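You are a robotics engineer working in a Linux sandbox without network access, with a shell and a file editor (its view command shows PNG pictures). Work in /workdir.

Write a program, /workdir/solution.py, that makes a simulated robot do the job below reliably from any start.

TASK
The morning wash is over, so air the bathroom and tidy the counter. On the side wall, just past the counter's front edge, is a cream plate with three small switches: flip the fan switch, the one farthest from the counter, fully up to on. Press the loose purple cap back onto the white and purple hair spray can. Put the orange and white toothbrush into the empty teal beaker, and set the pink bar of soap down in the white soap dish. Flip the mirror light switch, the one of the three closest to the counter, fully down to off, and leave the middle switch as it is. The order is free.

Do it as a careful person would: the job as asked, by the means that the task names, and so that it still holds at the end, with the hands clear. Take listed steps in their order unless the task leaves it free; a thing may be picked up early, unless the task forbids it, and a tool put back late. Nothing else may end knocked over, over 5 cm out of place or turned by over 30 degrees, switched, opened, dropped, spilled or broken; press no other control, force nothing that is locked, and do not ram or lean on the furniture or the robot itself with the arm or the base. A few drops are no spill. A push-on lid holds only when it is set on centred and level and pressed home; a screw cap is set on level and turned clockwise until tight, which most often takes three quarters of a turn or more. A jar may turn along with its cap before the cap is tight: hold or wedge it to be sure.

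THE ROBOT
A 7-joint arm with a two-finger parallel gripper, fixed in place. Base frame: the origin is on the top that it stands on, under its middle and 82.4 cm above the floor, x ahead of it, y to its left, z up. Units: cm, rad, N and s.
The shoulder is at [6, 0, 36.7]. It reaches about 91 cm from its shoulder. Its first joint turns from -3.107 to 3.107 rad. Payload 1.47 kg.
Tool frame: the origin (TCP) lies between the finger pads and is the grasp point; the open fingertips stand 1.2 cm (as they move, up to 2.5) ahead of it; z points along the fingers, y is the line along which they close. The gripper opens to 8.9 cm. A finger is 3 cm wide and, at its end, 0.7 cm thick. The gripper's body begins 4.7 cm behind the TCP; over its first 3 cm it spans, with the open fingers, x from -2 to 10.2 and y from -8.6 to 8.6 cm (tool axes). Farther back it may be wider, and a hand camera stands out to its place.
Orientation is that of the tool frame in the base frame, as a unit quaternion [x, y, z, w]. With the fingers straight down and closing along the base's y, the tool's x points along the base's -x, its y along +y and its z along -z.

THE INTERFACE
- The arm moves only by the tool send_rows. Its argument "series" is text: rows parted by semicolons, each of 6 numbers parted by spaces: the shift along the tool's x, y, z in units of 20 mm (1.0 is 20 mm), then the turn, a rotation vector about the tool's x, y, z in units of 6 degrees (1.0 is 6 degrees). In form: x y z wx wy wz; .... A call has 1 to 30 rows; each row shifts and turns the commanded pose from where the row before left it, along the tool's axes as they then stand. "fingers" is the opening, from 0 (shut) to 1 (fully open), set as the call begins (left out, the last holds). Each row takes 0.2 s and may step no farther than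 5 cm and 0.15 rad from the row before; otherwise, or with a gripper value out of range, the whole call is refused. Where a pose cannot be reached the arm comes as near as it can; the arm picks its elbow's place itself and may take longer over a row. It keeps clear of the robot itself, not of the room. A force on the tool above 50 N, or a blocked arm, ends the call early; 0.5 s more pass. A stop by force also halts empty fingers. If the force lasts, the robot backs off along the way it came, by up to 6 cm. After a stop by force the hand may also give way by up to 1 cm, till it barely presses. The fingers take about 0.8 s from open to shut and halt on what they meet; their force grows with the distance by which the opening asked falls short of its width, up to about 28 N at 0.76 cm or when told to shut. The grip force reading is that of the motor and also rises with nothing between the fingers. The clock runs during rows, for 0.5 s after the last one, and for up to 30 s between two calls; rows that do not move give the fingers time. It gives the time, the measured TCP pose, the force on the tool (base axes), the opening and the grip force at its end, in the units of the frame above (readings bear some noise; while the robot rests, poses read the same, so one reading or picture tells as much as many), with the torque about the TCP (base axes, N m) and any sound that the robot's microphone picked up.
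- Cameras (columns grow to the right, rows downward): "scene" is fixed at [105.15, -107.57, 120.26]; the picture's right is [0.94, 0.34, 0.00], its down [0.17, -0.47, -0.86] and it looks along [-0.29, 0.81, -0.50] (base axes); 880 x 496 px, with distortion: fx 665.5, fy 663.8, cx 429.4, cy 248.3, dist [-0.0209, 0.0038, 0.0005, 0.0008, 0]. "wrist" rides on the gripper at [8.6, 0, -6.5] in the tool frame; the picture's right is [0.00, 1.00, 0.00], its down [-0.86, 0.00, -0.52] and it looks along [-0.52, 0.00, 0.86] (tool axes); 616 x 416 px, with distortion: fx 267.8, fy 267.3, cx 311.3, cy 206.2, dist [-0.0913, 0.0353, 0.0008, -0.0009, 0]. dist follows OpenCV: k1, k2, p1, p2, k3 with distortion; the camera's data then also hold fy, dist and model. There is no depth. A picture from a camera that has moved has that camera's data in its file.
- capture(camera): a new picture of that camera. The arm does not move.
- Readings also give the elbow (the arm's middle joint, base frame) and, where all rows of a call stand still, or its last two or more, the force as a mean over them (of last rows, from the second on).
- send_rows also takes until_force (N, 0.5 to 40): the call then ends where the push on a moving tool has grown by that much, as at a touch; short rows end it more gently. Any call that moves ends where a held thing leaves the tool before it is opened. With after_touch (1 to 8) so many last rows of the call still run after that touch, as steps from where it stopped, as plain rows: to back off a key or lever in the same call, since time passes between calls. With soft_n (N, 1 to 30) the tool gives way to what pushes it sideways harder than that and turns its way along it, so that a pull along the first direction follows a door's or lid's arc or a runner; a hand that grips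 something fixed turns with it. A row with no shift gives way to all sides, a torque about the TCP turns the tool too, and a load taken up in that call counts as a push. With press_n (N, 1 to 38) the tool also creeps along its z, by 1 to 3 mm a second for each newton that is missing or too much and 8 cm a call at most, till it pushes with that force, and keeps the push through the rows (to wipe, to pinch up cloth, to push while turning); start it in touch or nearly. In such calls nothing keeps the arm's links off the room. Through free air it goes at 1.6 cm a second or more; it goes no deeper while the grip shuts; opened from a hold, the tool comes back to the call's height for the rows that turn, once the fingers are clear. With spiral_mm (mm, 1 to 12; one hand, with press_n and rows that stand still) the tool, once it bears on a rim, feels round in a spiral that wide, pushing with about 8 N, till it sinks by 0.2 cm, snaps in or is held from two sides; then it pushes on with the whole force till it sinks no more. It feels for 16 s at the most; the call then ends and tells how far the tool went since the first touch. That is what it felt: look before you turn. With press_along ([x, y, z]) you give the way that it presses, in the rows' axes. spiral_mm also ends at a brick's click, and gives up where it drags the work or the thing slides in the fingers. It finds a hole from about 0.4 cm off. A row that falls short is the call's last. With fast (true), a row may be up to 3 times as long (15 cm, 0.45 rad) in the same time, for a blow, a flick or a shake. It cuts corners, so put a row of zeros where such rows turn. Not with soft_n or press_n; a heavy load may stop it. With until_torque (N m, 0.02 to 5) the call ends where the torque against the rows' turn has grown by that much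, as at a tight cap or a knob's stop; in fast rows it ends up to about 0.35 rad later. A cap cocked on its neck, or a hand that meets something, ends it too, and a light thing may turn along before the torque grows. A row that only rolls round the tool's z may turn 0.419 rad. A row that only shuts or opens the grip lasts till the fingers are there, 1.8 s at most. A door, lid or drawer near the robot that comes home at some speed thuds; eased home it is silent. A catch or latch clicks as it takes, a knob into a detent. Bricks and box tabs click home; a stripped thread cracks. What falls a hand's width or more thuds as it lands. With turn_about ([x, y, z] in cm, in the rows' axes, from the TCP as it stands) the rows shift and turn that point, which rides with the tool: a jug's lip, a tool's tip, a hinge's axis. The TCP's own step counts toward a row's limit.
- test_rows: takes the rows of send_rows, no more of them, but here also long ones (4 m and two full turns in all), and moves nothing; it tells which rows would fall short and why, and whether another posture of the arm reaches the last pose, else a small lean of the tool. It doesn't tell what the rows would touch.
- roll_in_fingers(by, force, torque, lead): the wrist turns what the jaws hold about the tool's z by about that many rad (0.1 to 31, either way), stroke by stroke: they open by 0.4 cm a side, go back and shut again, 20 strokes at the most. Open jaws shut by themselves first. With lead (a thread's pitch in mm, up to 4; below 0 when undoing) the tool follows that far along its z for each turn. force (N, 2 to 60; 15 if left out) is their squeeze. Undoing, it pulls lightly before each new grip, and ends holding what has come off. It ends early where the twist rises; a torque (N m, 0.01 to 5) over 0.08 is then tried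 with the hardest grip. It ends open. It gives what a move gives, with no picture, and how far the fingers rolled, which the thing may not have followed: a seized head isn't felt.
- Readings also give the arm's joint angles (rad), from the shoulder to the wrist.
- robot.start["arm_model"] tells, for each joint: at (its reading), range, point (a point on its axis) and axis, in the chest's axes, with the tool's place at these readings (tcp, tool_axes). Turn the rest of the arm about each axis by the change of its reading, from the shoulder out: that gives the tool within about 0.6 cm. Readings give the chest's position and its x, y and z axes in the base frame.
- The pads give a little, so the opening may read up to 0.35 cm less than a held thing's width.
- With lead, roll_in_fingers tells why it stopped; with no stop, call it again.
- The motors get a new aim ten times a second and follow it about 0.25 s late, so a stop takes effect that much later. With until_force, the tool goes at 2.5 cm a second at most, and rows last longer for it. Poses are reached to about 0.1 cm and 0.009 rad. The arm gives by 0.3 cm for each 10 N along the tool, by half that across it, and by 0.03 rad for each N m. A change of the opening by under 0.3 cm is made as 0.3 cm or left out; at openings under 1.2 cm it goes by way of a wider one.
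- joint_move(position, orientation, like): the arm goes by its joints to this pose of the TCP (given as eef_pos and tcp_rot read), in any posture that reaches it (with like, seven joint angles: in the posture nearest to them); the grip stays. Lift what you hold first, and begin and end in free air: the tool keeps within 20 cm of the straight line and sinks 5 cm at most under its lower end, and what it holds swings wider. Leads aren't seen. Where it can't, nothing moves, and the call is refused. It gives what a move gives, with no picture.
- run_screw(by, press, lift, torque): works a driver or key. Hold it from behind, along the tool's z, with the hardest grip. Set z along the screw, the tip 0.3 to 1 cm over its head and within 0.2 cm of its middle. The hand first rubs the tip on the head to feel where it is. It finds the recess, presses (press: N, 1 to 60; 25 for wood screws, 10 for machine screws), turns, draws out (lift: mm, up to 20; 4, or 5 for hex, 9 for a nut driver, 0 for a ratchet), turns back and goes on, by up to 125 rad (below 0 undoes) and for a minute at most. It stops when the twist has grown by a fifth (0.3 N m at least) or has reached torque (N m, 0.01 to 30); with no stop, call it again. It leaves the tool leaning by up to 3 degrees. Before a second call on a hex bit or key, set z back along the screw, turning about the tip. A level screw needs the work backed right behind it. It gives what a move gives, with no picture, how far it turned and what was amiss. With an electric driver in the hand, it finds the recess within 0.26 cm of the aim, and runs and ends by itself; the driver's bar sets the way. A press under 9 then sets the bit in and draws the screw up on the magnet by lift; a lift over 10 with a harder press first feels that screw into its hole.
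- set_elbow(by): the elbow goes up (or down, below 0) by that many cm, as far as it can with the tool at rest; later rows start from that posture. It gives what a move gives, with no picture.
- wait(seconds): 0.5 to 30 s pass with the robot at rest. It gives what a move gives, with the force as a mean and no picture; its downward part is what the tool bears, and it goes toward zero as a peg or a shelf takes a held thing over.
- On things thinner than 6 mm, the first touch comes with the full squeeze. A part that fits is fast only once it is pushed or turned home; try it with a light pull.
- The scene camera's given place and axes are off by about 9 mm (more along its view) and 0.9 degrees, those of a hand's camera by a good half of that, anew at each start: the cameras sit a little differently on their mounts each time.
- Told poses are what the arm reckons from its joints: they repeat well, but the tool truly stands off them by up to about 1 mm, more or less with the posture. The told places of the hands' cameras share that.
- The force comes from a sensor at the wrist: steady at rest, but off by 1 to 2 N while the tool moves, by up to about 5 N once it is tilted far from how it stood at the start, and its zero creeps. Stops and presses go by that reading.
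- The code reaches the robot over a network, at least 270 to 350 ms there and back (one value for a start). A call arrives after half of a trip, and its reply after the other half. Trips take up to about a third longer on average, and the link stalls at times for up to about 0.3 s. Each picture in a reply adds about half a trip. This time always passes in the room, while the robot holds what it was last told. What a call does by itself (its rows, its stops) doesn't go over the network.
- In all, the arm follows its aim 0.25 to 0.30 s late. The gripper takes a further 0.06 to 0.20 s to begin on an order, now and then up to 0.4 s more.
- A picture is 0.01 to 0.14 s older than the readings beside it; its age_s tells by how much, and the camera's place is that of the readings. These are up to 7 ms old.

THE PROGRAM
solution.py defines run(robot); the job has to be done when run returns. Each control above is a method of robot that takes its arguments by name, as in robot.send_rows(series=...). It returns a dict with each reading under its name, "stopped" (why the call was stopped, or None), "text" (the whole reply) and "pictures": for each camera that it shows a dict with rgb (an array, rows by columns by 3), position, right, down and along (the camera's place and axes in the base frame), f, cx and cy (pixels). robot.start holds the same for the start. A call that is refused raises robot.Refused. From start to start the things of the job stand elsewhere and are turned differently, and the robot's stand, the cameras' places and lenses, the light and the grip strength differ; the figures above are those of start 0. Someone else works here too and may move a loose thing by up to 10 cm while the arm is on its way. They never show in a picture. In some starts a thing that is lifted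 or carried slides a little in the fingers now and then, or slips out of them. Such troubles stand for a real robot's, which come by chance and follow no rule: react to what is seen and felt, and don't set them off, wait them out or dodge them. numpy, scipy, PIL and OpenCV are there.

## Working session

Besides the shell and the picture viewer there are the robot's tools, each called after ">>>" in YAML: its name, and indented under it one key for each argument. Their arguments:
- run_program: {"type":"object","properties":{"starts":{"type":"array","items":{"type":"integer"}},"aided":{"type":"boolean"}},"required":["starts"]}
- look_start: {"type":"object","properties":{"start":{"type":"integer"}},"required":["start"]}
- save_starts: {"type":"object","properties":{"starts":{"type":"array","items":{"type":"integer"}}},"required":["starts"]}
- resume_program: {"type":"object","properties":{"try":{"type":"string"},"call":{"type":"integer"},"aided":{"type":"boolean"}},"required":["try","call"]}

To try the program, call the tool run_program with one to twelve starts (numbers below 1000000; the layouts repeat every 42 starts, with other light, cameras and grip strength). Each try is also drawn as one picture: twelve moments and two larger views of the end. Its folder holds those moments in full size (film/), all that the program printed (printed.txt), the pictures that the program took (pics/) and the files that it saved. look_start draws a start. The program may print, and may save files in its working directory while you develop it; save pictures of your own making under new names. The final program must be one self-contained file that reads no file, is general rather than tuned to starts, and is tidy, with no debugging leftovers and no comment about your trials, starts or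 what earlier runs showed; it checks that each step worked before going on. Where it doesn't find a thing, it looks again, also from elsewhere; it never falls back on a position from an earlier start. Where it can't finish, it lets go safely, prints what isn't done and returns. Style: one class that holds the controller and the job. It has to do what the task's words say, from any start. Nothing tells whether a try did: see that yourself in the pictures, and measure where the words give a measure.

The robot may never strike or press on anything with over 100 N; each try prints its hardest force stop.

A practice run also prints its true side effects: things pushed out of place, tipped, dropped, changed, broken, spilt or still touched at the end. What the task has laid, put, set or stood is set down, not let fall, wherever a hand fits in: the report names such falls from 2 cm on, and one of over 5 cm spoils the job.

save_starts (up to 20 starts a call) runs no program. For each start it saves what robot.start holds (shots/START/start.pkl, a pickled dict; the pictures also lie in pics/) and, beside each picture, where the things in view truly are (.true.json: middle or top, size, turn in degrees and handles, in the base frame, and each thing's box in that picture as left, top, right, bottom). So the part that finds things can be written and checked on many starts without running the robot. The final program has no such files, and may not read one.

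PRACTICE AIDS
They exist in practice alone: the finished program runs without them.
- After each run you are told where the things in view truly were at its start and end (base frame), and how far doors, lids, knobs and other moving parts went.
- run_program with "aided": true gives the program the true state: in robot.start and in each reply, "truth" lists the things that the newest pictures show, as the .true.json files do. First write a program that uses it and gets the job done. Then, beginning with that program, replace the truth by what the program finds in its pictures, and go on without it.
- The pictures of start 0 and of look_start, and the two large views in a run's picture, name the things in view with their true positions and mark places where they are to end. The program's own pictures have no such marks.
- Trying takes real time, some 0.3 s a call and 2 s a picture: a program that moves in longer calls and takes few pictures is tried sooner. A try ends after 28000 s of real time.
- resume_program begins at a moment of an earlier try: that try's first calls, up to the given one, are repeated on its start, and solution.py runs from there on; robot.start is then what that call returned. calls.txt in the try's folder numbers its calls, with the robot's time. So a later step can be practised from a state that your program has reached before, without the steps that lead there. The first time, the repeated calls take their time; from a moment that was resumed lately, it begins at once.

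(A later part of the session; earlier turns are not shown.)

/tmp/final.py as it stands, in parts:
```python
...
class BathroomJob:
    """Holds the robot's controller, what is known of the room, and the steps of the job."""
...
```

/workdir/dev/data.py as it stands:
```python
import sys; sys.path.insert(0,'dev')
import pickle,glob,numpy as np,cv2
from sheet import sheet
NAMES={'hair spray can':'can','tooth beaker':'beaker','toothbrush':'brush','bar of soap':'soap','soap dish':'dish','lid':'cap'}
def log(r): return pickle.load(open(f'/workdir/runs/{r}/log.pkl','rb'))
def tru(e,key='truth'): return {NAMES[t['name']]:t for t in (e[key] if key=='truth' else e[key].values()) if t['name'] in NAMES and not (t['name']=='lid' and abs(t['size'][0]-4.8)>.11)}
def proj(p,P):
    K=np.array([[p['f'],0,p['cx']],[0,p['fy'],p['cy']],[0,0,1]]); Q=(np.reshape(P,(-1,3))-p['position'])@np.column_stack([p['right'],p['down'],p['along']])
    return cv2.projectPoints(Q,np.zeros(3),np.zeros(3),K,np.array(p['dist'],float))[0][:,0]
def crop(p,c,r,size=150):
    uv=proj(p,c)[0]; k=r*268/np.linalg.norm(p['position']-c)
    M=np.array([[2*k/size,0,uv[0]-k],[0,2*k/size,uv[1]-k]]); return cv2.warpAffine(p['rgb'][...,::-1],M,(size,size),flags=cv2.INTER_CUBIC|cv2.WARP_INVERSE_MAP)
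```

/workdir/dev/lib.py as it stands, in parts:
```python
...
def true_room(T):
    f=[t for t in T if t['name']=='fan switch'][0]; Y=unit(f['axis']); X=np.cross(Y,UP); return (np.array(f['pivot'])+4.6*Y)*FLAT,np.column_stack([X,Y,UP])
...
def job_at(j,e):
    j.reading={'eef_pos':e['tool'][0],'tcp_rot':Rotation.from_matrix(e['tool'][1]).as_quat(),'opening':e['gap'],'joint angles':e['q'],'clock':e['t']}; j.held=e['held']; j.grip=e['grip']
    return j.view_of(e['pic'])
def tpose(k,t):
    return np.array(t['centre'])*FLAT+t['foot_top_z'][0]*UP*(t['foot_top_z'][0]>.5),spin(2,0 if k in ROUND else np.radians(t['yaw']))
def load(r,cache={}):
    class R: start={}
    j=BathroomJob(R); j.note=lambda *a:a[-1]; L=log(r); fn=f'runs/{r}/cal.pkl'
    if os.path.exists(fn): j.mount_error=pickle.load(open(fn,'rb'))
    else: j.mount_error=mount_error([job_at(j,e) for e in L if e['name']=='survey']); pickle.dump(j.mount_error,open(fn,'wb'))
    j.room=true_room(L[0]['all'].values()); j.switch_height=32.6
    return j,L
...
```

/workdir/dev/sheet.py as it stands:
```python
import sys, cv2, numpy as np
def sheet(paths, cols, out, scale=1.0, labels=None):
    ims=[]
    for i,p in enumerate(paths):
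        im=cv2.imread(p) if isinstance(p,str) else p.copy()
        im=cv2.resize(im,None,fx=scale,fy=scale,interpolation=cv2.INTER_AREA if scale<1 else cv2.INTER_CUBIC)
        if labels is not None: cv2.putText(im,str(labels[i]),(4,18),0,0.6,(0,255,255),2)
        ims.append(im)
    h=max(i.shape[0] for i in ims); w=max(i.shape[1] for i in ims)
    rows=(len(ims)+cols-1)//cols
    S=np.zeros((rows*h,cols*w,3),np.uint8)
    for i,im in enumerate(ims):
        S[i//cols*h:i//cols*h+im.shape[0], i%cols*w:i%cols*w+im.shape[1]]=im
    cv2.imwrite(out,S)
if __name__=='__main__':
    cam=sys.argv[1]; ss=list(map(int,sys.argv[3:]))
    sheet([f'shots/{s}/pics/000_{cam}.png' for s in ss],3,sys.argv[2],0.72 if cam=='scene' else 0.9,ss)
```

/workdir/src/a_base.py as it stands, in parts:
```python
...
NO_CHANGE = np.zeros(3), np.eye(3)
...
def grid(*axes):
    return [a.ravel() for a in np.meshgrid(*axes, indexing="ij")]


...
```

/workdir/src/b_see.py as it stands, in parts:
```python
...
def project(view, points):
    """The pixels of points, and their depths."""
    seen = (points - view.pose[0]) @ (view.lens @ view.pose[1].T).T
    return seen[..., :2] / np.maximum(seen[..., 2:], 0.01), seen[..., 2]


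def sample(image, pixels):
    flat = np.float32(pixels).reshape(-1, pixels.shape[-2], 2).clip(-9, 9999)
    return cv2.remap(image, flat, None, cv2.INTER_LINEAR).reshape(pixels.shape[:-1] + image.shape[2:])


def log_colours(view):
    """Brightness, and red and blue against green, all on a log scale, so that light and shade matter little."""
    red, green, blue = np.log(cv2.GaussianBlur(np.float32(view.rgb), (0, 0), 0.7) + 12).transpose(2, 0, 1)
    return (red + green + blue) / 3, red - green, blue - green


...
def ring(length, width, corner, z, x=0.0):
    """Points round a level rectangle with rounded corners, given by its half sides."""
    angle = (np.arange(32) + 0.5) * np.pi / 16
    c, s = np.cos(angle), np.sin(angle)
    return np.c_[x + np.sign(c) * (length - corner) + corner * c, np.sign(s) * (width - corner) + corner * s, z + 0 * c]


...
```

```bash
cd /workdir; cat src/d_plan.py
```

```text
    # ---- Choosing grips and places ----

    @staticmethod
    def holds(name):
        """The tool poses, in the thing's frame, that grip it, and how much each is to be avoided."""
        if name == "cap":
            tilt, height = grid(np.radians(np.arange(-20, 61, 5)), (4.0, 4.7))
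            return (np.outer(height, UP), pointing(0 * tilt, tilt)), 0.5 * tilt ** 2 + 0.6 * (height - 4.0)
        if name == "fallen cap":
            tilt = np.radians(np.arange(-180, 180, 10))
            R = np.vstack([pointing(0 * tilt, tilt), pointing(0, -np.pi / 2) @ spin(2, [np.pi / 2, -np.pi / 2])])
            return (np.outer(SIZE["cap"][2] / 2 - 0.9 * R[:, 2, 2], UP) - R[:, :, 2], R), np.zeros(len(R))
        if name == "beaker":
            tilt = np.radians(np.arange(-15, 61, 15))
            return (np.outer(9.3 + 0 * tilt, UP), pointing(0 * tilt, tilt)), 0.5 * tilt ** 2
        if name == "soap":
            along, side, tilt = grid((0.0,), (0.0,), np.radians(np.arange(-30, 49, 6)))
            lowest, gap, inset, avoid = 0.55 - 0.4 * abs(tilt), 5.5, 0.9, 1.5 * tilt ** 2
        else:
            along, side, tilt = grid((-5, -2.5, 0, 3, 4, 5), (0, np.pi), np.radians((-30, -20, 0, 20, 30, 40, 50)))
            lowest, gap, inset, avoid = 0.0, 1.0, 0.5, 0.5 * tilt ** 2 + 0.3 * (along == 3)
        R = pointing(side, tilt)
        # The spot of the pads that is to meet the thing lies toward the corner that hangs lowest.
        spot = np.outer(np.clip(4 * tilt, -1, 1), [inset - 1.5, 0, 0]) + (fingertip(gap) - inset) * UP
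        x = along - (R @ spot[..., None])[:, 0, 0]
        return (np.c_[x, 0 * x, lowest + fingertip(gap) * np.cos(tilt) + 1.5 * abs(np.sin(tilt))], R), avoid

    @staticmethod
    def alike(name, pose):
        """The poses that leave a thing looking as it does in this one."""
        yaw = np.arange(0, 2 * np.pi, np.pi / 18 if name in ROUND else 2 * np.pi if name == "brush" else np.pi)
        return np.tile(pose[0], (len(yaw), 1)), pose[1] @ spin(2, yaw)

    @staticmethod
    def nearest_alike(name, pose, wanted):
        """The pose that looks like this one and is turned most nearly as wanted."""
        R = pose[1].T @ wanted
        yaw = np.arctan2(R[1, 0] - R[0, 1], R[0, 0] + R[1, 1])
        yaw = yaw if name in ROUND else 0 if name == "brush" else np.pi * np.round(yaw / np.pi)
        return pose[0], pose[1] @ spin(2, yaw)

    def homes(self, name, things):
        """The poses in which a thing is put away."""
        if name == "cap":
            return self.alike(name, raised(things["can"], CAP_SEAT))
        if name == "soap":
            return self.alike(name, raised(things["dish"], DISH_FLOOR))
        lean, yaw = grid((-0.2, 0.0, 0.2), np.arange(18) * np.pi / 9)
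        R = spin(2, yaw) @ spin(1, lean - np.pi / 2)
        foot = things["beaker"][0] + BEAKER_FLOOR * UP - 4 * R[:, :, 0] * FLAT
        return foot + R @ [SIZE["brush"][0], 0, -0.5], R

    def handling(self, name, things, poses, holds, home=False):
        """How hard it is to take or leave a thing with each of the holds (rows) at each of the poses (columns)."""
        around = {other: pose for other, pose in things.items() if other != name}
        beside = {other: pose for other, pose in around.items() if not home or other != HOME[name]}
        h, i = grid(np.arange(len(holds[0])), np.arange(len(poses[0])))
        tools = compose(picked(poses, i), picked(holds, h))
        cost = self.effort(tools, (RELEASE_GAP if home else APPROACH_GAP)[name], around if name == "brush" else beside,
                           CRUISE - CAP_SEAT * (home and name == "cap"))
        cost[abs(tools[1][:, 2, 1]) > 0.05] = np.inf
        return (cost + 0.5 * (1 + tools[1][:, 2, 2]) ** 2).reshape(len(holds[0]), -1)

    def homing(self, name, things):
        """For each hold, how hard it is to put the thing away with it."""
        holds, cost = self.holds(name)
        if name == "brush":
            cost = np.where(holds[0][:, 0] + 1.8 * holds[1][:, 0, 2] > 2.2, cost, np.inf)
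        ok = np.isfinite(cost)
        cost[ok] += self.handling(name, things, self.homes(name, things), picked(holds, ok), True).min(1)
        return cost

    def picking(self, name, things):
        """For each hold, how hard it is to take the thing with it, and the thing's pose that goes with that."""
        starts = self.alike(name, things[name])
        cost = self.handling(name, things, starts, self.holds(kind_of(name, things[name]))[0])
        if self.clearance(*stacked([things[name]]), thing_balls(name), {}, floor=False)[0] < -0.2:
            cost += np.inf
        return cost.min(1), picked(starts, cost.argmin(1))

    def fits(self, name, poses, things):
        """The room that a thing has in each pose on the counter: from the others, and from the counter's edge."""
        around = {other: pose for other, pose in things.items() if other != name}
        from_edge = (poses[0] - self.room[0]) @ self.room[1][:, 1] - COUNTER_EDGE
        return np.minimum(self.clearance(*poses, thing_balls(name), around, floor=False), from_edge - 3.5)

    def free_spots(self, name, any_way_up=False):
        """Poses in which a thing could be laid down, at the few most open spots of the counter."""
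        x, y = grid(np.arange(-80, -5, 2.0), np.arange(COUNTER_EDGE + 6, 41, 2.0))
        p = self.room[0] + np.c_[x, y, 0 * x] @ self.room[1].T
        radius = np.linalg.norm((p - SHOULDER) * FLAT, axis=1)
        worth = (np.minimum(self.distance(p + UP, self.others(name)), 7) + np.minimum(y - COUNTER_EDGE, 12) / 2
                 + np.minimum(self.distance(p + 9 * UP, self.others(name)), 13) - abs(radius - 48) / 6)
        unseen = [(place, 20) for other, place in self.last_seen.items() if other not in (name, *self.things)]
        for place, berth in unseen + [(pose[0] * FLAT, 10) for pose in self.balked]:
            worth -= np.clip(berth - np.linalg.norm(p - place, axis=1), 0, None)
        spots = []
        for _ in range(3):
            spots.append(p[worth.argmax()])
            worth[np.linalg.norm(p - spots[-1], axis=1) < 9] = -np.inf
        i, yaw, tip = grid(np.arange(3), np.arange(18) * np.pi / 9, np.arange(4 if any_way_up else 1))
        poses = resting(name, np.array(spots)[i], yaw, tip)
        room = self.fits(name, poses, self.things)
        if room.max() <= 1.2:
            raise Setback(f"there is no free spot for the {name}")
        return picked(poses, room > 1.2)

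    def shifts(self, name):
        """The poses to which a thing can be shifted along the counter."""
        start = self.things[name]
        length, angle = grid((5, 8, 12, 17) if name in HOME else (NUDGE,), np.arange(32) * np.pi / 16)
        steps = length[:, None] * spin(2, angle)[:, :, 0]
        R = np.tile(start[1], (len(steps), 1, 1))
        room = np.min([self.fits(name, (start[0] + share * steps, R), self.things) for share in (0.35, 0.7, 1)], 0)
        ok = room > min(0.6, self.fits(name, stacked([start]), self.things)[0])
        return list(zip(start[0] + steps[ok], R[ok]))

    def pushing(self, name, goal):
        """How hard it is to bring a flat thing to the goal with the shut fingers, and their pose in its frame.

        They go behind the slippery soap, and onto the floor of the dish.
        """
        start, inside = self.things[name], name == "dish"
        way = unit((goal[0] - start[0]) @ start[1])
        behind, yaw, tilt = grid((0.0, -1.2) if inside else np.arange(4.5, 11), np.arange(12) * np.pi / 6,
                                 (0, 0.35, 0.7, 0.95, -0.35, -0.7, -0.95))
        R = pointing(np.arctan2(way[1], way[0]) + yaw, tilt)
        p = -behind[:, None] * way - R[:, :, 2] * (fingertip(0) - 0.8)
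        p[:, 2] = (DISH_FLOOR if inside else 0.4) + fingertip(0) * np.cos(tilt) + 1.5 * abs(np.sin(tilt))
        cost = 0.1 * abs(behind) + 0.5 * tilt ** 2 + (not inside) * (abs(np.sin(2 * yaw)) + 0.5 * np.cos(yaw) ** 2)
        cost += self.effort(compose(start, (p, R)), 0, self.others(name) if inside else self.things, CRUISE)
        cost += self.effort(compose(goal, (p + 2 * way * (not inside), R)), 0, self.others(name), CRUISE)
        return cost.min() / 2, picked((p, R), cost.argmin())

    def righting(self, holds):
        """For each hold on a fallen cap, how hard it is to get it upright, and the pose to lay it down in first.

        Each move takes it across or end to end, and turns it over by a quarter at the most.
        """
        spots = self.free_spots("cap", any_way_up=True)
        there = self.handling("cap", self.things, spots, holds)
        to_go = np.where(spots[1][:, 2, 2] > 0.9, 0, np.inf)
        for _ in range(2):
            to_go = np.minimum(to_go, 4 + (there + (there + to_go).min(1)[:, None]).min(0))
        return (there + to_go).min(1), picked(spots, (there + to_go).argmin(1))

    def plan(self, name):
        """The next move toward putting a thing away, as (what to do, to which thing, its pose, the hold, the goal).

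        Where the thing or its home is hemmed in, the move only makes room.
        """
        fallen = kind_of(name, self.things[name]) != name
        holds, avoid = self.holds(kind_of(name, self.things[name]))
        picking, starts = self.picking(name, self.things)
        homing, goals = self.righting(holds) if fallen else (self.homing(name, self.things), None)
        h = (picking + homing).argmin()
        cost, best = picking[h] + homing[h], (self.put_home, name, picked(starts, h), picked(holds, h))
        if fallen:
            best = self.lay_down, *best[1:], picked(goals, h)
        elif cost > 6 and np.isfinite(picking.min()) and np.isfinite(homing.min()):
            spots = self.free_spots(name)
            there = self.handling(name, self.things, spots, holds)
            total = (picking + avoid)[:, None] + there + (there + homing[:, None]).min(0) + 1
            if total.min() < cost:
                h, s = np.unravel_index(total.argmin(), total.shape)
                cost, best = total.min(), (self.lay_down, name, picked(starts, h), picked(holds, h), picked(spots, s))
        for other in ("soap", "dish") if name == "soap" else ("beaker",):
            if cost < 9 or other in self.nudged or other not in self.things:
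                continue
            options = []
            for goal in self.shifts(other):
                things = {**self.things, other: goal}
                after = self.picking(name, things)[0] + (self.homing(name, things) if other == "dish" else homing)
                options.append((after.min() + 0.015 * ((goal[0] - self.things[other][0]) ** 2).sum() + 2, goal))
            for after, goal in sorted(options, key=lambda option: option[0]):
                if after < cost:
                    extra, move = self.shifting(other, goal)
                    if after + extra < cost:
                        cost, best = after + extra, move
        self.note("plan", name, best[0].__name__, best[1], cost)
        if not np.isfinite(cost):
            raise Setback(f"the hand has no room to bring the {name} to the {HOME[name]}")
        return best

    def shifting(self, name, goal):
        """How hard it is to shift a thing along the counter to the goal, and the move that does it."""
        if name not in ROUND:
            cost, hold = self.pushing(name, goal)
            return cost, (self.push, name, self.things[name], hold, goal)
        holds, avoid = self.holds(name)
        starts, goals = self.alike(name, self.things[name]), self.alike(name, goal)
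        cost = avoid[:, None] + sum(self.handling(name, self.things, poses, holds) for poses in (starts, goals))
        h, i = np.unravel_index(cost.argmin(), cost.shape)
        return cost.min() / 2, (self.slide, name, picked(starts, i), picked(holds, h), picked(goals, i))
```

```bash
cd /workdir; cat src/e_job.py
```

```text
    # ---- Taking and setting down ----

    def check_plan(self, planned):
        """Look, and make sure that no thing stands clearly elsewhere than was planned for."""
        self.look()
        for name, (p, R) in planned.items():
            now = self.nearest_alike(name, self.things[name], R) if name in self.things else None
            if now is None or np.linalg.norm(now[0] - p) > 1.0 or np.linalg.norm(turn_between(R, now[1])) > 0.2:
                raise Setback(f"the {name} is no longer where it was")

    def come_down(self, name, start, hold):
        """Bring the tool to just over its hold on a thing, looking on the way down. Gives the thing's pose."""
        planned = dict(self.things)
        self.travel(raised(compose(start, hold), CRUISE))
        for height in (9.0, 4.0, 1.0):
            self.check_plan(planned)
            start = self.nearest_alike(name, self.things[name], start[1])
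            p, R = raised(compose(start, hold), height)
            self.move((p * FLAT + self.tool[0][2] * UP, R), (p, R))
        return start

    def touch_down(self, pose, touch=3.0):
        """Go down to a pose, and a little beyond, till something bears the tool. Gives how far over it that was."""
        if self.tool[0][2] < pose[0][2] + 1.4 or not self.glide(raised(pose, 1.2), pace=0.4, touch=touch + 1):
            self.glide(raised(pose, -1.2), pace=0.12, touch=touch)
        return self.tool[0][2] - pose[0][2]

    def take(self, name, start, hold):
        self.set_gap(APPROACH_GAP[name])
        start = self.come_down(name, start, hold)
        if name != "brush":
            self.move(compose(start, hold))
        elif abs(self.note("touch", self.touch_down(compose(start, hold)))) > 0.6:
            raise Setback("the fingers did not get down to the counter beside the brush")
        self.set_gap(0)
        self.note("gap", self.gap)
        if not HELD_GAP[name][0] < self.gap < HELD_GAP[name][1]:
            self.set_gap(APPROACH_GAP[name])
            raise Setback(f"the fingers missed the {name}")
        self.held = name
        del self.things[name]
        self.grip = np.where([1, 0, 1], compose(invert(self.tool), start)[0], invert(hold)[0]), hold[1].T

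    def tool_for(self, goal):
        """The tool's pose that puts the held thing at the goal."""
        return compose(goal, invert(self.grip))

    def let_go(self):
        """Open the fingers a little, leave the thing where it is and rise."""
        name, self.held = self.held, None
        self.things[name] = compose(self.tool, self.grip)
        self.set_gap(RELEASE_GAP[name])
        if name == "brush" and self.things[name][1][2, 0] > 0.7:
            p, R = self.tool
            self.glide((p - 4.5 * R[:, 2] + 2 * UP, R), pace=0.5, touch=6)
        self.rise()

    def leave_in_dish(self, load):
        """Let the soap go in the dish, whose sloping walls leave the fingers little room to open.

        load is the upward force on the tool as it carried the soap. Unless that grows, the soap or the dish clings
        to the fingers: then they go back down, shut, and open a little higher.
        """
        down, self.held = self.tool, None
        self.things["soap"] = compose(down, self.grip)
        self.set_gap(RELEASE_GAP["soap"])
        for height in (0.7, 1.2):
            self.glide(raised(self.tool, 1.6), pace=0.3)
            if self.note("relief", self.rest(1.5)[2] - load) > 0.15:
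                break
            self.touch_down(down)
            self.set_gap(0)
            self.glide(raised(down, height), pace=0.2)
            self.set_gap(RELEASE_GAP["soap"] + 0.15)
        self.rise()

    def set_down(self, goal):
        """Carry the held thing to a pose on the bare counter and leave it there."""
        planned = dict(self.things)
        self.travel(raised(self.tool_for(goal), CRUISE))
        for height in (9.0, 3.0):
            self.check_plan(planned)
            self.move(raised(self.tool_for(goal), height))
        if self.note("down", self.touch_down(self.tool_for(goal))) > 2.5:
            raise Setback(f"the {self.held} met something over the counter")
        self.let_go()

    def free_hand(self):
        """Lay whatever the hand holds on a free spot of the counter."""
        if self.held:
            spots = self.free_spots(self.held, any_way_up=self.held == "cap")
            cost = self.handling(self.held, self.things, spots, stacked([invert(self.grip)]))[0]
            cost -= 30 * spots[1][:, 2, 2]
            if not np.isfinite(cost).any():
                raise Setback(f"there is no spot to lay the {self.held} down")
            self.set_down(picked(spots, cost.argmin()))

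    # ---- The moves that a plan is made of ----

    def lay_down(self, name, start, hold, goal):
        self.take(name, start, hold)
        self.set_down(goal)

    def slide(self, name, start, hold, goal):
        self.take(name, start, hold)
        self.nudged.add(name)
        self.move(raised(self.tool, 0.5), raised(self.tool_for(goal), 0.5), pace=0.3, touch=10)
        self.touch_down(self.tool_for(goal))
        self.let_go()

    def push(self, name, start, hold, goal):
        self.set_gap(0)
        pose, shift = compose(self.come_down(name, start, hold), hold), goal[0] - start[0]
        if name == "dish":
            self.touch_down(pose)
            self.nudged.add(name)
            self.bear_down((self.tool[0] + shift, self.tool[1]))
        else:
            self.move(pose)
            p, R = self.tool
            slack = self.clearance(*stacked([self.tool]), finger_balls(0), {name: self.things[name]}, floor=False)[0]
            self.glide((p + shift + slack * unit(shift), R), pace=0.4, touch=6)
            self.glide((self.tool[0] - unit(shift), R), pace=0.4, touch=6)
        self.things[name] = goal
        self.rise()

    def put_home(self, name, start, hold):
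        self.take(name, start, hold)
        for tries_left in (2, 1, 0):
            try:
                load = self.bring_home(name)
                break
            except Setback as setback:
                self.note("again", str(setback))
                if not self.held or not tries_left or not self.find(HOME[name]):
                    raise
                self.find_missing()
        if name == "cap":
            self.press_cap(load)
        if name == "soap":
            self.leave_in_dish(load)
        else:
            self.let_go()

    def bring_home(self, name):
        """Carry the held thing over its home and lower it till the home bears it.

        Gives the upward force on the tool as it was just before.
        """
        planned, home = dict(self.things), HOME[name]
        if home not in planned:
            raise Setback(f"the {home} is not to be seen")
        cost = self.handling(name, planned, self.homes(name, planned), stacked([invert(self.grip)]), True)[0]
        if not np.isfinite(cost.min()):
            raise Setback(f"the {name} can't be brought to the {home} as it is held")

        def over_home(height):
            return raised(self.tool_for(picked(self.homes(name, self.things), cost.argmin())), height)

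        self.travel(over_home(CRUISE - CAP_SEAT * (name == "cap")))
        for height in {"cap": (4.5, 4.5), "soap": (9.0, 4.0, 4.0), "brush": (11.5, 11.5)}[name]:
            self.check_plan(planned)
            self.move(over_home(self.tool[0][2] - over_home(0)[0][2]), over_home(height))
        load = self.rest(1.5)[2]
        # A thing that has slid down in the fingers comes to rest that much earlier. Only the cap has no room for doubt.
        sag = self.sag() if name == "cap" else {"soap": 1.4, "brush": 3.0}[name]
        off = self.seat_cap(over_home(0), sag) if name == "cap" else self.touch_down(over_home(0), 2.5)
        if not -0.6 < self.note("off", off) < sag + 0.95:
            raise Setback(f"the {name} did not come to rest in its place")
        if name == "brush":
            self.check_beaker(off)
        return load

    def seat_cap(self, pose, sag):
        """Lower the cap over the can's top. Gives how far over the pose it comes to rest.

        Where its rim lands on the can instead and doesn't slide on under a light push, the torque tells on which
        side it bears, and the cap is moved that way.
        """
        for _ in range(7):
            force, torque = self.rest(1.0), np.array(self.reading["wrist_torque"])
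            off = self.touch_down(pose, 2.5)
            if not 0.95 < off - sag < 4:
                break
            push = self.bear_down(*[self.tool] * 8) - force
            if self.tool[0][2] < pose[0][2] + off - 0.3:
                pose = self.tool[0] * FLAT + pose[0][2] * UP, pose[1]
                self.glide(raised(self.tool, 0.3), pace=0.3)
                continue
            rim = self.tool[1] @ self.grip[0]
            twist = 100 * (np.array(self.reading["wrist_torque"]) - torque) - np.cross(rim, push)
            self.note("rim", off, np.cross(UP, twist))
            pose = pose[0] + unit(np.cross(UP, twist)) * (0.3 if off - sag < 2.6 else 0.7), pose[1]
            self.glide(raised(self.tool, 1.0), pace=0.3)
            self.move(raised(pose, off + 1.0), pace=0.2)
        return off

    def press_cap(self, load):
        """Press the cap home; once it is fast, the can comes along when the cap is lifted a little."""
        for push in (16, 23, 30):
            self.glide(raised(self.tool, -3), pace=0.15, touch=push)
            self.glide(raised(self.tool, 1.2), pace=0.2)
            self.cap_locked = self.note("weight", load - self.rest(1.5)[2]) > 0.55
            self.touch_down(raised(self.tool, -0.6), 2.5)
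            if self.cap_locked:
                return
        raise Setback("the cap did not lock on the can")

    # ---- The switches ----

    def lever_push(self, lever, way):
        """The tool's pose that has the shut fingers' edge on a level with the lever's pivot; None if out of reach."""
        origin, axes = self.room
        spot = origin + axes @ [-1.5, SWITCH_PITCH * lever, self.switch_height]
        yaw, pitch = grid(np.linspace(0, 1, 6), np.linspace(0, 0.32, 5))
        R = pointing(heading(axes) + yaw * wrap(bearing(spot) - heading(axes)), np.pi / 2 - pitch)
        p = spot - R @ [1.5 * way, 0, fingertip(0)]
        corners = np.array([(x, y, fingertip(0)) for x in (-1.5, 1.5) for y in (-0.7, 0.7)])
        room = -((p[:, None] + corners @ R.transpose(0, 2, 1) - origin) @ axes[:, 0]).max(1)
        cost = postures(p + 2 * UP, R, 121)[1] + postures(p - 2 * UP, R, 121)[1] - 4 * room
        return picked((p, R), cost.argmin()) if np.isfinite(cost.min()) else None

    def push_lever(self, pose, way):
        back = -unit(pose[1][:, 2] * FLAT)
        p, R = raised(pose, -1.9 * way)
        self.set_gap(0)
        self.travel((p + 8 * back, R))
        self.move((p + 2.5 * back, R))
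        self.glide((p, R), pace=0.3, touch=8)
        self.glide(raised(pose, 0.3 * way), pace=0.12, touch=8)
        p = self.tool[0] - 0.3 * way * UP
        self.glide((p + 4 * back, R), pace=0.6)
        self.glide((p + 14 * back, R))

    def graze_lever(self, lever, way, aside):
        """Flip a lever that only the outer corner of a fingertip reaches, with the arm at full stretch."""
        origin, axes = self.room
        self.set_gap(5.2)
        corner = np.array([-1.5, self.gap / 2 + 0.6, fingertip(self.gap)])
        off_axis = corner * FLAT
        line = unit((HAND[2] + corner[2]) * UP + unit(off_axis) * (np.linalg.norm(off_axis) - HAND[0]))
        toward = unit((origin + axes @ [-2.05, SWITCH_PITCH * lever + aside, 0] - SHOULDER) * FLAT)

        def stretched(height, distance):
            rise = self.switch_height + way * height - SHOULDER[2]
            ray = toward * np.sqrt(distance ** 2 - rise ** 2) + rise * UP
            R = frame(ray, UP - axes[:, 1]) @ frame(line, np.array([1.0, 0, 0])).T
            return SHOULDER + ray - R @ corner, R

        self.travel(stretched(-2.0, 86))
        self.glide(*[stretched(-2.0, d) for d in (90, 92, 93, 93.6)], pace=0.6)
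        for _ in range(5):
            self.glide(stretched(-2.0, FULL_STRETCH + 0.1), pace=0.07)
            if np.linalg.norm(compose(self.tool, (corner, np.eye(3)))[0] - SHOULDER) > FULL_STRETCH - 0.02:
                break
        self.note("stretch", np.linalg.norm(compose(self.tool, (corner, np.eye(3)))[0] - SHOULDER))
        self.glide(*[stretched(h, FULL_STRETCH + 0.1) for h in np.linspace(-1.9, 0.8, 25)], touch=15)
        self.glide(*[stretched(0.8, d) for d in (93, 90, 84, 76)])

    # ---- The job ----

    def flip(self, lever, way):
        """Flip the lever numbered 1 (nearest the counter) or -1 (farthest from it) up (1) or down (-1)."""
        asides = [0.1, 1.1, 0.6, 0.35, 0.85, 0.6]
        while self.lever_state(lever) != way:
            if not asides:
                raise Setback("the lever did not go over")
            pose, aside = self.lever_push(lever, way), asides.pop()
            if pose is None:
                self.graze_lever(lever, way, aside)
            else:
                self.push_lever(pose, way)

    def is_home(self, name):
        (p, R), home = self.things[name], self.things[HOME[name]]
        along, across, up = abs((p - home[0]) @ home[1])
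        if name == "soap":
            return up > 0.5 and along < 1.6 and across < 1.2 and abs(R[:, 0] @ home[1][:, 1]) < 0.35
        return up > 5 and (name != "cap" or self.cap_locked)

    def put_away(self, name):
        """Bring a thing to its home, making room first where that is needed, and see that it is there."""
        for _ in range(8):
            self.find_missing()
            for needed in (name, HOME[name]):
                if needed not in self.things:
                    self.lost.discard(needed)
                    raise Setback(f"the {needed} is not to be seen")
            if self.is_home(name):
                self.stowed.add(name)
                return
            move, moved, *how = self.plan(name)
            move(moved, *how)
            self.find(moved)
        raise Setback(f"the {name} is not in its place")

    def attempt(self, step, *arguments, tries=6):
        """Do a step, starting it anew after a setback. Gives the last setback if it can't be done."""
        for _ in range(tries):
            try:
                self.free_hand()
                return step(*arguments)
            except Setback as setback:
                trouble = self.note("SETBACK", str(setback))
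                with contextlib.suppress(Setback):
                    self.rise()
        return trouble

    def drop_off(self):
        """As a last resort, leave what the hand holds on whatever lies under it."""
        with contextlib.suppress(Setback):
            if self.held:
                self.glide((self.tool[0] * FLAT, self.tool[1]), pace=0.3, touch=3)
                self.let_go()

    def run(self):
        steps = {"the mirror light is not switched off": (self.flip, 1, -1),
                 "the fan is not switched on": (self.flip, -1, 1),
                 "the soap is not in its dish": (self.put_away, "soap"),
                 "the cap is not on the can": (self.put_away, "cap"),
                 "the toothbrush is not in the beaker": (self.put_away, "brush")}
        lost = self.attempt(self.survey, tries=2)
        troubles = {undone: lost or self.attempt(*step) for undone, step in steps.items()}
        # Once more: the other steps may have made room for one that failed, or a thing may have been disturbed since.
        for undone, step in steps.items():
            if not lost and step[0] == self.put_away:
                troubles[undone] = self.attempt(*step, tries=3)
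        if self.attempt(self.rise, tries=2):
            self.drop_off()
        report = [f"Not done: {undone}: {trouble}." for undone, trouble in troubles.items() if trouble]
        print("\n".join(report) or "The job is done.")


def run(robot):
    BathroomJob(robot).run()
```

```bash
cd /workdir; ls runs/044_start1021 runs/044_start1021/pics | head -60; head -c 3500 runs/044_start1021/notes.txt; cat dev/lib.py dev/show.py dev/rec.py dev/watch.py dev/inject.py
```

```text
runs/044_start1021:
calls.txt
film
film.png
log.pkl
notes.txt
pics
printed.txt
solution.py
trace.txt

runs/044_start1021/pics:
000_scene.json
000_scene.png
000_wrist.json
000_wrist.png
001_wrist.json
001_wrist.png
007_wrist.json
007_wrist.png
012_wrist.json
012_wrist.png
018_wrist.json
018_wrist.png
023_wrist.json
023_wrist.png
028_wrist.json
028_wrist.png
033_wrist.json
033_wrist.png
038_wrist.json
038_wrist.png
042_wrist.json
042_wrist.png
045_wrist.json
045_wrist.png
049_wrist.json
049_wrist.png
053_wrist.json
053_wrist.png
056_wrist.json
056_wrist.png
061_wrist.json
061_wrist.png
065_wrist.json
065_wrist.png
069_wrist.json
069_wrist.png
072_wrist.json
072_wrist.png
076_wrist.json
076_wrist.png
079_wrist.json
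079_wrist.png
083_wrist.json
083_wrist.png
086_wrist.json
086_wrist.png
090_wrist.json
090_wrist.png
0 pic 0 start
8 pic 1 survey
14 pic 2 survey
23 pic 3 survey
30 pic 4 survey
30 room 35.81 1.04 1.0
30 room 35.81 1.04 1.0
30 room 35.81 1.04 1.0
38 pic 5 survey
44 pic 6 survey
49 pic 7 survey
49 room 50.1 1.04 1.0
49 search beaker 0.0 0.98 3.05
49 search cap 12.3 0.26 4.39
49 search can 0.0 0.91 3.51
49 search dish 0.0 1.02 4.33
49 search cap 12.3 0.26 4.39
49 search cap 0.0 0.86 3.56
49 in dish 0.01 4.25 [ 0.18 -0.03  0.9 ]
49 search soap 0.0 0.39 4.52
49 orange 0.0
49 search brush 0.0 1.1 5.56
49 T err can 0.25 beaker 0.09 brush 0.12 dish 0.05 cap 0.22
49 T room [-0.04 -0.41 -0.05] -0.0
70 pic 8 find
70 look beaker 0.95 0.71 [-0.1 -0.1  0. ]
70 look can 1.15 1.0 [-0.05 -0.1   0.  ]
70 look cap 0.86 1.0 [0.05 0.   0.  ]
70 look brush 1.22 0.81 [0.1 0.  0. ]
70 T err can 0.28 beaker 0.17 brush 0.18 dish 0.05 cap 0.24
70 in dish -0.0 0.62 [-1.63  0.41  0.9 ]
70 search soap 0.0 0 0
73 pic 9 find
73 look beaker 0.94 0.71 [0. 0. 0.]
73 look can 1.14 1.0 [0. 0. 0.]
73 look cap 0.87 1.0 [0. 0. 0.]
73 look brush 1.22 0.81 [0. 0. 0.]
73 T err can 0.28 beaker 0.17 brush 0.18 dish 0.05 cap 0.24
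73 in dish 0.02 0.7 [-0.99 -0.64  0.9 ]
73 search soap 0.0 0 0
77 pic 10 find
77 look beaker 0.98 1.0 [ 0.1  -0.15  0.  ]
77 look can 0.78 1.0 [ 0.2  -0.25  0.  ]
77 look cap 0.83 1.0 [ 0.  -0.1  0. ]
77 T err can 0.60 beaker 0.32 brush 0.18 dish 0.05 cap 0.33
77 in dish 0.0 0.61 [-1.45 -0.61  0.9 ]
77 search soap 0.0 0.1 0.86
81 pic 11 find
81 look beaker 0.9 1.0 [0.   0.25 0.  ]
81 look can 0.0 0.0 [0. 0. 0.]
81 look dish 1.07 1.0 [ 0.   -0.05  0.  ]
81 look cap 0.82 0.72 [-0.05  0.    0.  ]
81 look brush 1.15 1.0 [-0.15 -0.05  0.  ]
81 T err can 0.60 beaker 0.09 brush 0.16 dish 0.06 cap 0.31
81 in dish 0.0 1.0 [0.  0.  0.9]
81 search soap 0.0 0.48 1.0
86 pic 12 find
86 look beaker 0.91 1.0 [ 0.15 -0.15  0.  ]
86 look dish 1.04 1.0 [-0.05  0.05  0.  ]
86 look cap 0.81 0.43 [-0.05 -0.05  0.  ]
86 look brush 1.13 0.94 [-0.05  0.05  0.  ]
86 T err can 0.60 beaker 0.30 brush 0.12 dish 0.01 cap 0.31
86 in dish -0.0 1.0 [0.57 0.49 0.9 ]
86 search soap 0.0 0.54 1.0
92 pic 13 find
92 look dish 0.95 1.0 [-0.05 -0.1   0.  ]
92 look brush 1.2 0.97 [ 0.15 -0.15  0.  ]
92 T err can 0.60 beaker 0.30 brush 0.28 dish 0.10 cap 0.31
92 in dish 0.0 1.0 [0.  0.  0.9]
92 search soap 0.0 0.4 1.0
96 pic 14 find
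96 look dish 1.05 0.78 [ 0.   -0.15  0.  ]
96 T err can 0.60 beaker 0.30 brush 0.28 dish 0.24 cap 0.31
96 in dish 0.0 0.8 [0.  0.  0.9]
96 search soap 0.0 0.34 1.0
101 pic 15 find
101 look beaker 0.9 1.0 [-0.25  0.05  0.  ]
101 look can 1.06 1.0 [-0.05  0.2   0.  ]
101 look cap 0.87 1.0 [0.   0.05 0.  ]
101 look brush 0.97 0.69 [0.   0.15 0.  ]
101 T err can 0.42 beaker 0.17 brush 0.28 dish 0.24 cap 0.26
101 in dish 0.0 0.04 [0.  0.  0.9]
101 search soap 0.0 0 0
101 SETBACK the soap is not to be seen
105 pic 16 find
105 look beaker 0.98 1.0 [-0.05 -0.05  0.  ]
105 look can 1.18 1.0 [-0.15 -0.05  0.  ]
105 look cap 0.87 1.0 [0. 0. 0.]
105 look brush 0.95 0.61 [-0.1  0.1  0. ]
105 T err can 0.37 beaker 0.23 brush 0.28 dish 0.24 cap 0.26
105 in dish 0.0 0.0 [-0.56 -0.57  0.9 ]
105 search soap 0.0 0 0
109 pic 17 find
109 look beaker 0.98 1.0 [0. 0. 0.]
109 look can 1.15 1.0 [0. 0. 0.]
109 look cap 0.89 1.0 [0. 0. 0.]
109 look brush 0.96 0.61 [-0.1  0.1  0. ]
109 T err can 0.37 beaker 0.23 brush 0.28 dish 0.24 cap 0.26
109 in dish 0.0 0.0 [-0.56 -0.57  0.9 ]
109 search soap 0.0 0 0
112 pic 18 find
112 look beaker 0.93 0.75 [ 0.15 -0.05  0.  ]
112 look can 0.94 0.87 [ 0.2 -import sys,time,pickle,glob; sys.path.insert(0,'dev')
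import os
for _f in ('a_base','b_see'): exec(open(f'/workdir/src/{_f}.py').read())
if os.path.exists('/workdir/src/c2_look.py'): exec(''.join(open(f'/workdir/src/{f}.py').read() for f in ('c_arm','c2_look','d_plan','e_job')))
from sheet import sheet
from data import log,tru,NAMES
np.set_printoptions(precision=2,suppress=True,linewidth=170)
def true_room(T):
    f=[t for t in T if t['name']=='fan switch'][0]; Y=unit(f['axis']); X=np.cross(Y,UP); return (np.array(f['pivot'])+4.6*Y)*FLAT,np.column_stack([X,Y,UP])
RUNS=[f'023_start{s}' for s in (0,)]+[f'024_start{s}' for s in (10,11,14,17,22,32,40,36,6,21,12)]
def job_at(j,e):
    j.reading={'eef_pos':e['tool'][0],'tcp_rot':Rotation.from_matrix(e['tool'][1]).as_quat(),'opening':e['gap'],'joint angles':e['q'],'clock':e['t']}; j.held=e['held']; j.grip=e['grip']
    return j.view_of(e['pic'])
def tpose(k,t):
    return np.array(t['centre'])*FLAT+t['foot_top_z'][0]*UP*(t['foot_top_z'][0]>.5),spin(2,0 if k in ROUND else np.radians(t['yaw']))
def load(r,cache={}):
    class R: start={}
    j=BathroomJob(R); j.note=lambda *a:a[-1]; L=log(r); fn=f'runs/{r}/cal.pkl'
    if os.path.exists(fn): j.mount_error=pickle.load(open(fn,'rb'))
    else: j.mount_error=mount_error([job_at(j,e) for e in L if e['name']=='survey']); pickle.dump(j.mount_error,open(fn,'wb'))
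    j.room=true_room(L[0]['all'].values()); j.switch_height=32.6
    return j,L
def err(k,p,t):
    q=BathroomJob.nearest_alike(k,p,t[1]); return np.r_[(q[0]-t[0])[:2],np.degrees(wrap(heading(q[1])-heading(t[1])))]
def overlay(j,v,k,pose,size=300,things=None,r=None,edges=False):
    c=pose[0]+pose[1][:,2]*(SIZE[k][2]/2 if k in SIZE else 0); uv,d=project(v,c); h=(r or max(SIZE.get(k,(9,))[0]*1.3,SIZE.get(k,(0,0,0))[2]*.7))*268/max(d,5); z=size/2/h
    rgb=v.rgb[...,::-1].copy(); rgb[v.clear==0]//=2
    if edges: rgb[np.linalg.norm(edge_field(v,None,0),axis=-1)>.3]=(255,128,0)
    im=cv2.warpAffine(rgb,np.array([[z,0,size/2-z*uv[0]],[0,z,size/2-z*uv[1]]]),(size,size),flags=cv2.INTER_CUBIC)
    for P,n,col in j.marks(k,pose,v,things):
        for p in (project(v,pose[0]+P@pose[1].T)[0]-uv)*z+size/2: cv2.circle(im,np.int32(p*16).tolist(),16,(0,255,0) if col else (0,0,255),-1,cv2.LINE_AA,4)
    return im
import sys; sys.path.insert(0,'dev')
from lib import *
L=pickle.load(open('runs/%s/log.pkl'%sys.argv[1],'rb'))
ims=[]
for i in map(int,sys.argv[2:]):
    e=L[i]
    class R: start={}
    j=BathroomJob(R); j.note=lambda *a:a[-1]; j.mount_error=e['mount']; j.room=e['room']; j.things=dict(e['things'])
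    v=job_at(j,e); im=v.rgb[...,::-1].copy(); im[v.clear==0]//=2
    cv2.putText(im,'%d %s %.0f'%(i,e['name'],e['t']),(5,25),0,.9,(0,255,255),2); ims.append(cv2.resize(im,(430,290),interpolation=cv2.INTER_AREA))
while len(ims)%3: ims.append(ims[0]*0)
cv2.imwrite('view/a.png',np.vstack([np.hstack(ims[i:i+3]) for i in range(0,len(ims),3)]))

class Recorder:
    def __init__(s,robot): s.r=robot; s.start=robot.start; s.Refused=robot.Refused; s.f=open('trace.txt','w'); s.n=0; s.t=0
    def __getattr__(s,name):
        def call(**k):
            import sys
            who='<'.join(f.f_code.co_name for f in [sys._getframe(i) for i in (1,2,3)])
            o={a:b for a,b in k.items() if a in('fingers','until_force','press_n','soft_n')}
            if 'like' in k: o=np.array(k['like'])
            try: r=getattr(s.r,name)(**k)
            except s.Refused as e: s.f.write('- %.0f REFUSED %s %s %s %s\n'%(s.t,name,o,np.array(k.get('position',0)),e)); s.f.flush(); raise
            s.n+=1; s.t=r.get('clock',s.t)
            if 'eef_pos' in r: s.f.write('%d %.0f %s %s %s p%s q%s F%s g%.2f %s\n'%(s.n,r['clock'],who,name[:4],o if len(o) else '',np.array(r['eef_pos']),np.array(r['joint angles']),np.array(r['ft_force']),r['opening'],(r['stopped'] or '')[:70]+str(r.get('sound') or '')))
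            else: s.f.write('%d %s %s %s\n'%(s.n,who,name,r['text'][:200].replace('\n',' ') if name=='test_rows' else ''))
            s.f.flush(); return r
        return call

import pickle
np.set_printoptions(precision=2,suppress=True,linewidth=170)
NAMES={'hair spray can':'can','tooth beaker':'beaker','toothbrush':'brush','bar of soap':'soap','soap dish':'dish','lid':'cap'}
class Dev(BathroomJob):
    log=[]; said=[]; T={}; f=open('notes.txt','w')
    def note(s,*a):
        t=' '.join(['%.0f'%s.reading['clock']]+[str(np.round(v,2)) if not isinstance(v,str) else v for v in a])
        s.f.write(t+'\n'); s.f.flush()
        if a[0] in('SETBACK','again') and len(s.said)<3: s.said.append(t); print(t)
        return a[-1]
    def take_truth(s,tr):
        for t in tr:
            k=NAMES.get(t['name'])
            if k=='cap' and abs(t['size'][0]-4.8)>.11: continue
            old=s.T.get(t['name']); s.T[t['name']]=t
            if k and k==s.held:
                e=compose(s.tool,s.grip); c=e[0]+e[1][:,2]*SIZE[k][2]/2; d=s.tool[1].T@(np.array(t['centre'])-c); dt=t['tilt']-np.degrees(np.arccos(np.clip(e[1][2,2],-1,1)))
                s.note('T held',k,d,dt)
            elif k and old and np.linalg.norm(np.subtract(t['centre'],old['centre']))>.6: s.note('T MOVED',k,np.subtract(t['centre'],old['centre']),'tilt',t['tilt'],'tcp',s.tool[0]-old['centre'])
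    def errors(s):
        e={k:np.linalg.norm((s.things[k][0]-s.T[n]['centre'])[:2]) for n,k in NAMES.items() if k in s.things and n in s.T}
        s.note('T err',' '.join('%s %.2f'%i for i in e.items()))
    def capture(s,with_load=False):
        import sys
        r=s.robot.capture(camera='wrist'); s.take_truth(r.get('truth',()))
        who={'survey':'start','check_beaker':'check_beaker','views_from':'lever' if sys._getframe(2).f_code.co_name=='lever_state' else 'survey'}.get(sys._getframe(1).f_code.co_name,sys._getframe(3).f_code.co_name)
        s.log.append(dict(name=who,pic=r['pictures']['wrist'],tool=s.tool,gap=s.gap,held=s.held,grip=s.grip,truth=r.get('truth',()),q=s.reading['joint angles'],t=s.reading['clock'],all=dict(s.T),things=dict(s.things),room=s.room,mount=s.mount_error))
        s.note('pic',len(s.log)-1,who)
        return s.view_of(r['pictures']['wrist'],with_load)
    def survey(s):
        s.take_truth(s.robot.start.get('truth',())); BathroomJob.survey(s); s.errors(); s.room_error()
    def room_error(s):
        f=s.T.get('fan switch')
        if f: Y=unit(f['axis']); o=(np.array(f['pivot'])+4.6*Y)*FLAT; s.note('T room',(s.room[0]-o)@s.room[1]+(s.switch_height-32.6)*UP,np.degrees(s.room[1][:,0]@Y))
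    def lever_state(s,l): r=BathroomJob.lever_state(s,l); s.room_error(); return r
    def look(s): v=BathroomJob.look(s); s.errors(); return v
def run(robot):
    j=Dev(Recorder(robot))
    try: j.run()
    finally: pickle.dump(j.log,open('log.pkl','wb'))

# practice only: injected troubles
CHOICE={'soap':['drop','slide','home','home'],'cap':['drop','slide','home','none'],'brush':['drop','slide','home','home']}
class Inj(Dev):
    def flip(s,*a): pass
    def take(s,name,start,hold):
        Dev.take(s,name,start,hold); kind=s.todo.get(name); rng=s.rng
        if kind=='drop':
            del s.todo[name]; s.glide(raised(s.tool,3),pace=.5); s.glide(raised(s.tool,rng.uniform(3,15)))
            p,R=s.tool
            if name=='cap':
                s.rise(); p,R=s.tool; s.glide((p,R@spin(1,rng.choice([-1,1])*rng.uniform(.4,.7))))
            s.note('INJ drop',name,s.tool[0][2]); s.robot.send_rows(series='0 0 0 0 0 0; 0 0 0 0 0 0',fingers=min(1,(s.gap+1.5)/8.9)); s.robot.wait(seconds=.5); s.set_gap(0)
    def bring_home(s,name):
        kind=s.todo.get(name); rng=s.rng
        if kind=='slide':
            del s.todo[name]; d=rng.uniform(.8,1.5); s.note('INJ slide',name,d)
            s.grip=(s.grip[0]+d*(s.grip[1][:,0]*1.5 if name=='brush' else s.tool[1][2]),s.grip[1])
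        if kind=='home':
            del s.todo[name]; h=HOME[name]; p,R=s.things[h]
            for _ in range(200):
                P=(p+rng.uniform(3,9)*spin(2,rng.uniform(0,6.28))[:,0],R)
                if s.fits(h,stacked([P]),s.things)[0]>1: s.things[h]=P; s.note('INJ home',h,P[0]-p); break
        return Dev.bring_home(s,name)
def run(robot):
    j=Inj(Recorder(robot)); j.said=[0]*3
    j.rng=np.random.default_rng(int(abs(np.sum(robot.start['joint angles']))*1e4)+SEED); j.todo={k:j.rng.choice(v) for k,v in CHOICE.items()}; print(*j.todo.values())
    try: j.run()
    finally: pickle.dump(j.log,open('log.pkl','wb'))
SEED=1
```

```bash
cd /workdir; python3 dev/show.py 044_start1021 1 2 3 4 11 12 13 14 15
```

```text
(no output)
```

View /workdir/view/a.png

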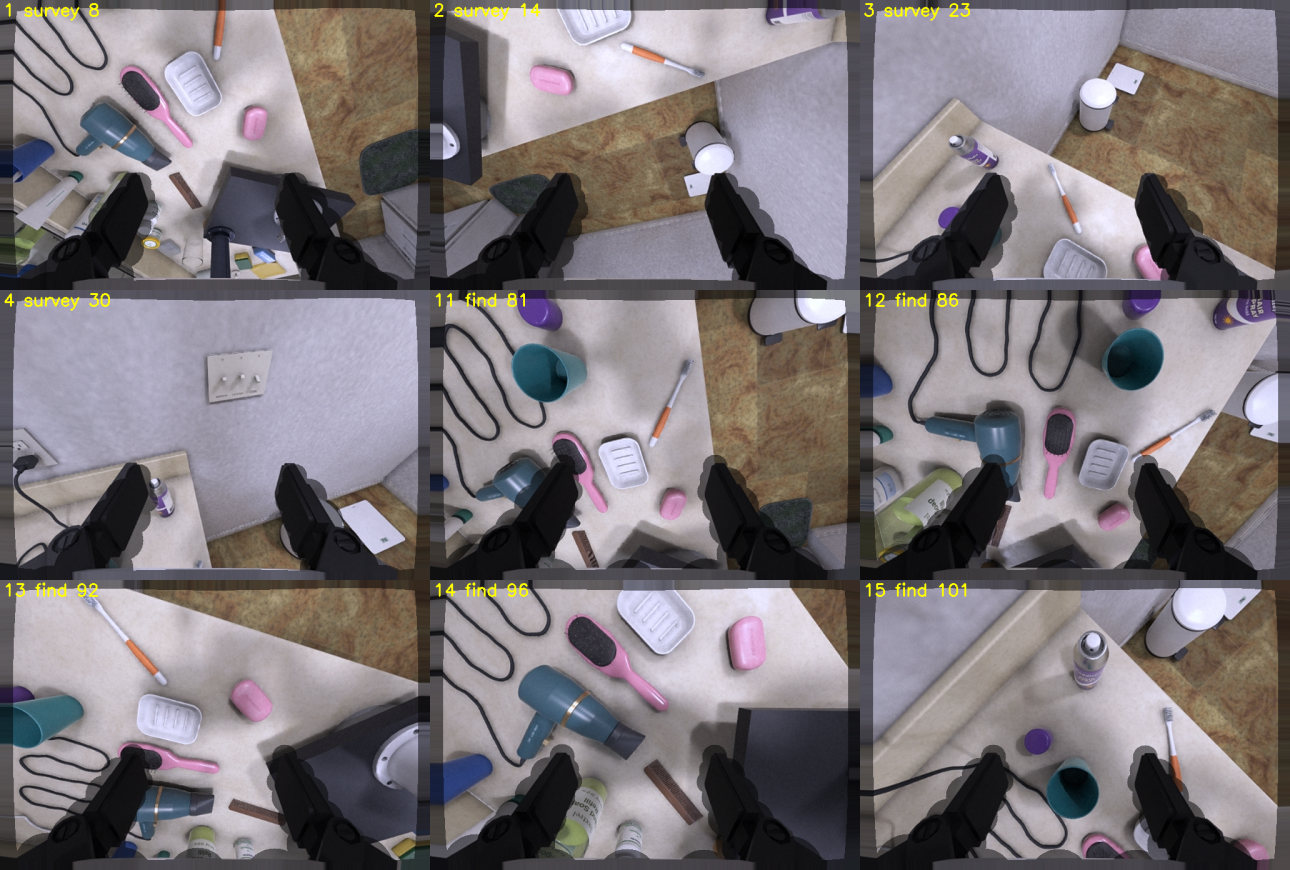

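```bash
cd /workdir; cat dev/data.py; cat > dev/wb.py <<'E'
import sys; sys.path.insert(0,'dev')
from lib import *
# colour of things and the counter, per run
rows=[]
for r in sorted(glob.glob('runs/0[2-9]*_start*/log.pkl')):
    L=pickle.load(open(r,'rb'))
    S=[e for e in L if e['name']=='survey' and 'all' in e and 'grip' in e]
    if len(S)<4 or 'fan switch' not in S[0]['all']: continue
    class R: start={}
    j=BathroomJob(R); j.note=lambda *a:a[-1]; j.mount_error=L[-1].get('mount',NO_CHANGE)
    o,A=true_room(S[0]['all'].values()); j.room=(o,A)
    x,y=grid(np.arange(-70,-3,1.),np.arange(18,42,1.)); P=o+np.c_[x,y,0*x]@A.T
    out={k:[] for k in('counter','soap','cap','beaker','brush','all')}
    for e in S:
        v=job_at(j,e); C=np.float32(np.dstack(log_colours(v)))
        px,d=project(v,P); ok=(sample(v.clear,px)>0)&(d>5)
        out['counter']+=list(sample(C,px)[ok])
        for n,k in NAMES.items():
            if k in out and n in S[-1]['all']:
                t=S[-1]['all'][n]; pose=tpose(k,t)
                pts={'soap':ring(2.5,1.2,.5,3),'cap':ring(1,1,1,4.3),'beaker':ring(3,3,3,7),'brush':np.c_[np.linspace(-6,-1,20),np.zeros(20),np.ones(20)]}[k]
                px,d=project(v,pose[0]+pts@pose[1].T); ok=(sample(v.clear,px)>0)&(d>5); out[k]+=list(sample(C,px)[ok])
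    rows.append((r[5:-8],{k:np.median(v,0) if len(v) else np.full(3,np.nan) for k,v in out.items()}))
pickle.dump(rows,open('/tmp/wb.pkl','wb'))
seen=set()
for r,o in sorted(rows,key=lambda a:a[1]['counter'][2]):
    s=r.split('start')[1]
    if s in seen: continue
    seen.add(s); print(r,o['counter'],*[k[:2]+str(o[k][1:]) for k in('soap','cap','beaker','brush')])
E
python3 dev/wb.py
```

```text
import sys; sys.path.insert(0,'dev')
import pickle,glob,numpy as np,cv2
from sheet import sheet
NAMES={'hair spray can':'can','tooth beaker':'beaker','toothbrush':'brush','bar of soap':'soap','soap dish':'dish','lid':'cap'}
def log(r): return pickle.load(open(f'/workdir/runs/{r}/log.pkl','rb'))
def tru(e,key='truth'): return {NAMES[t['name']]:t for t in (e[key] if key=='truth' else e[key].values()) if t['name'] in NAMES and not (t['name']=='lid' and abs(t['size'][0]-4.8)>.11)}
def proj(p,P):
    K=np.array([[p['f'],0,p['cx']],[0,p['fy'],p['cy']],[0,0,1]]); Q=(np.reshape(P,(-1,3))-p['position'])@np.column_stack([p['right'],p['down'],p['along']])
    return cv2.projectPoints(Q,np.zeros(3),np.zeros(3),K,np.array(p['dist'],float))[0][:,0]
def crop(p,c,r,size=150):
    uv=proj(p,c)[0]; k=r*268/np.linalg.norm(p['position']-c)
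    M=np.array([[2*k/size,0,uv[0]-k],[0,2*k/size,uv[1]-k]]); return cv2.warpAffine(p['rgb'][...,::-1],M,(size,size),flags=cv2.INTER_CUBIC|cv2.WARP_INVERSE_MAP)Traceback (most recent call last):
  File "/workdir/dev/wb.py", line 7, in <module>
    S=[e for e in L if e['name']=='survey' and 'all' in e and 'grip' in e]
                       ~^^^^^^^^
TypeError: list indices must be integers or slices, not str
```

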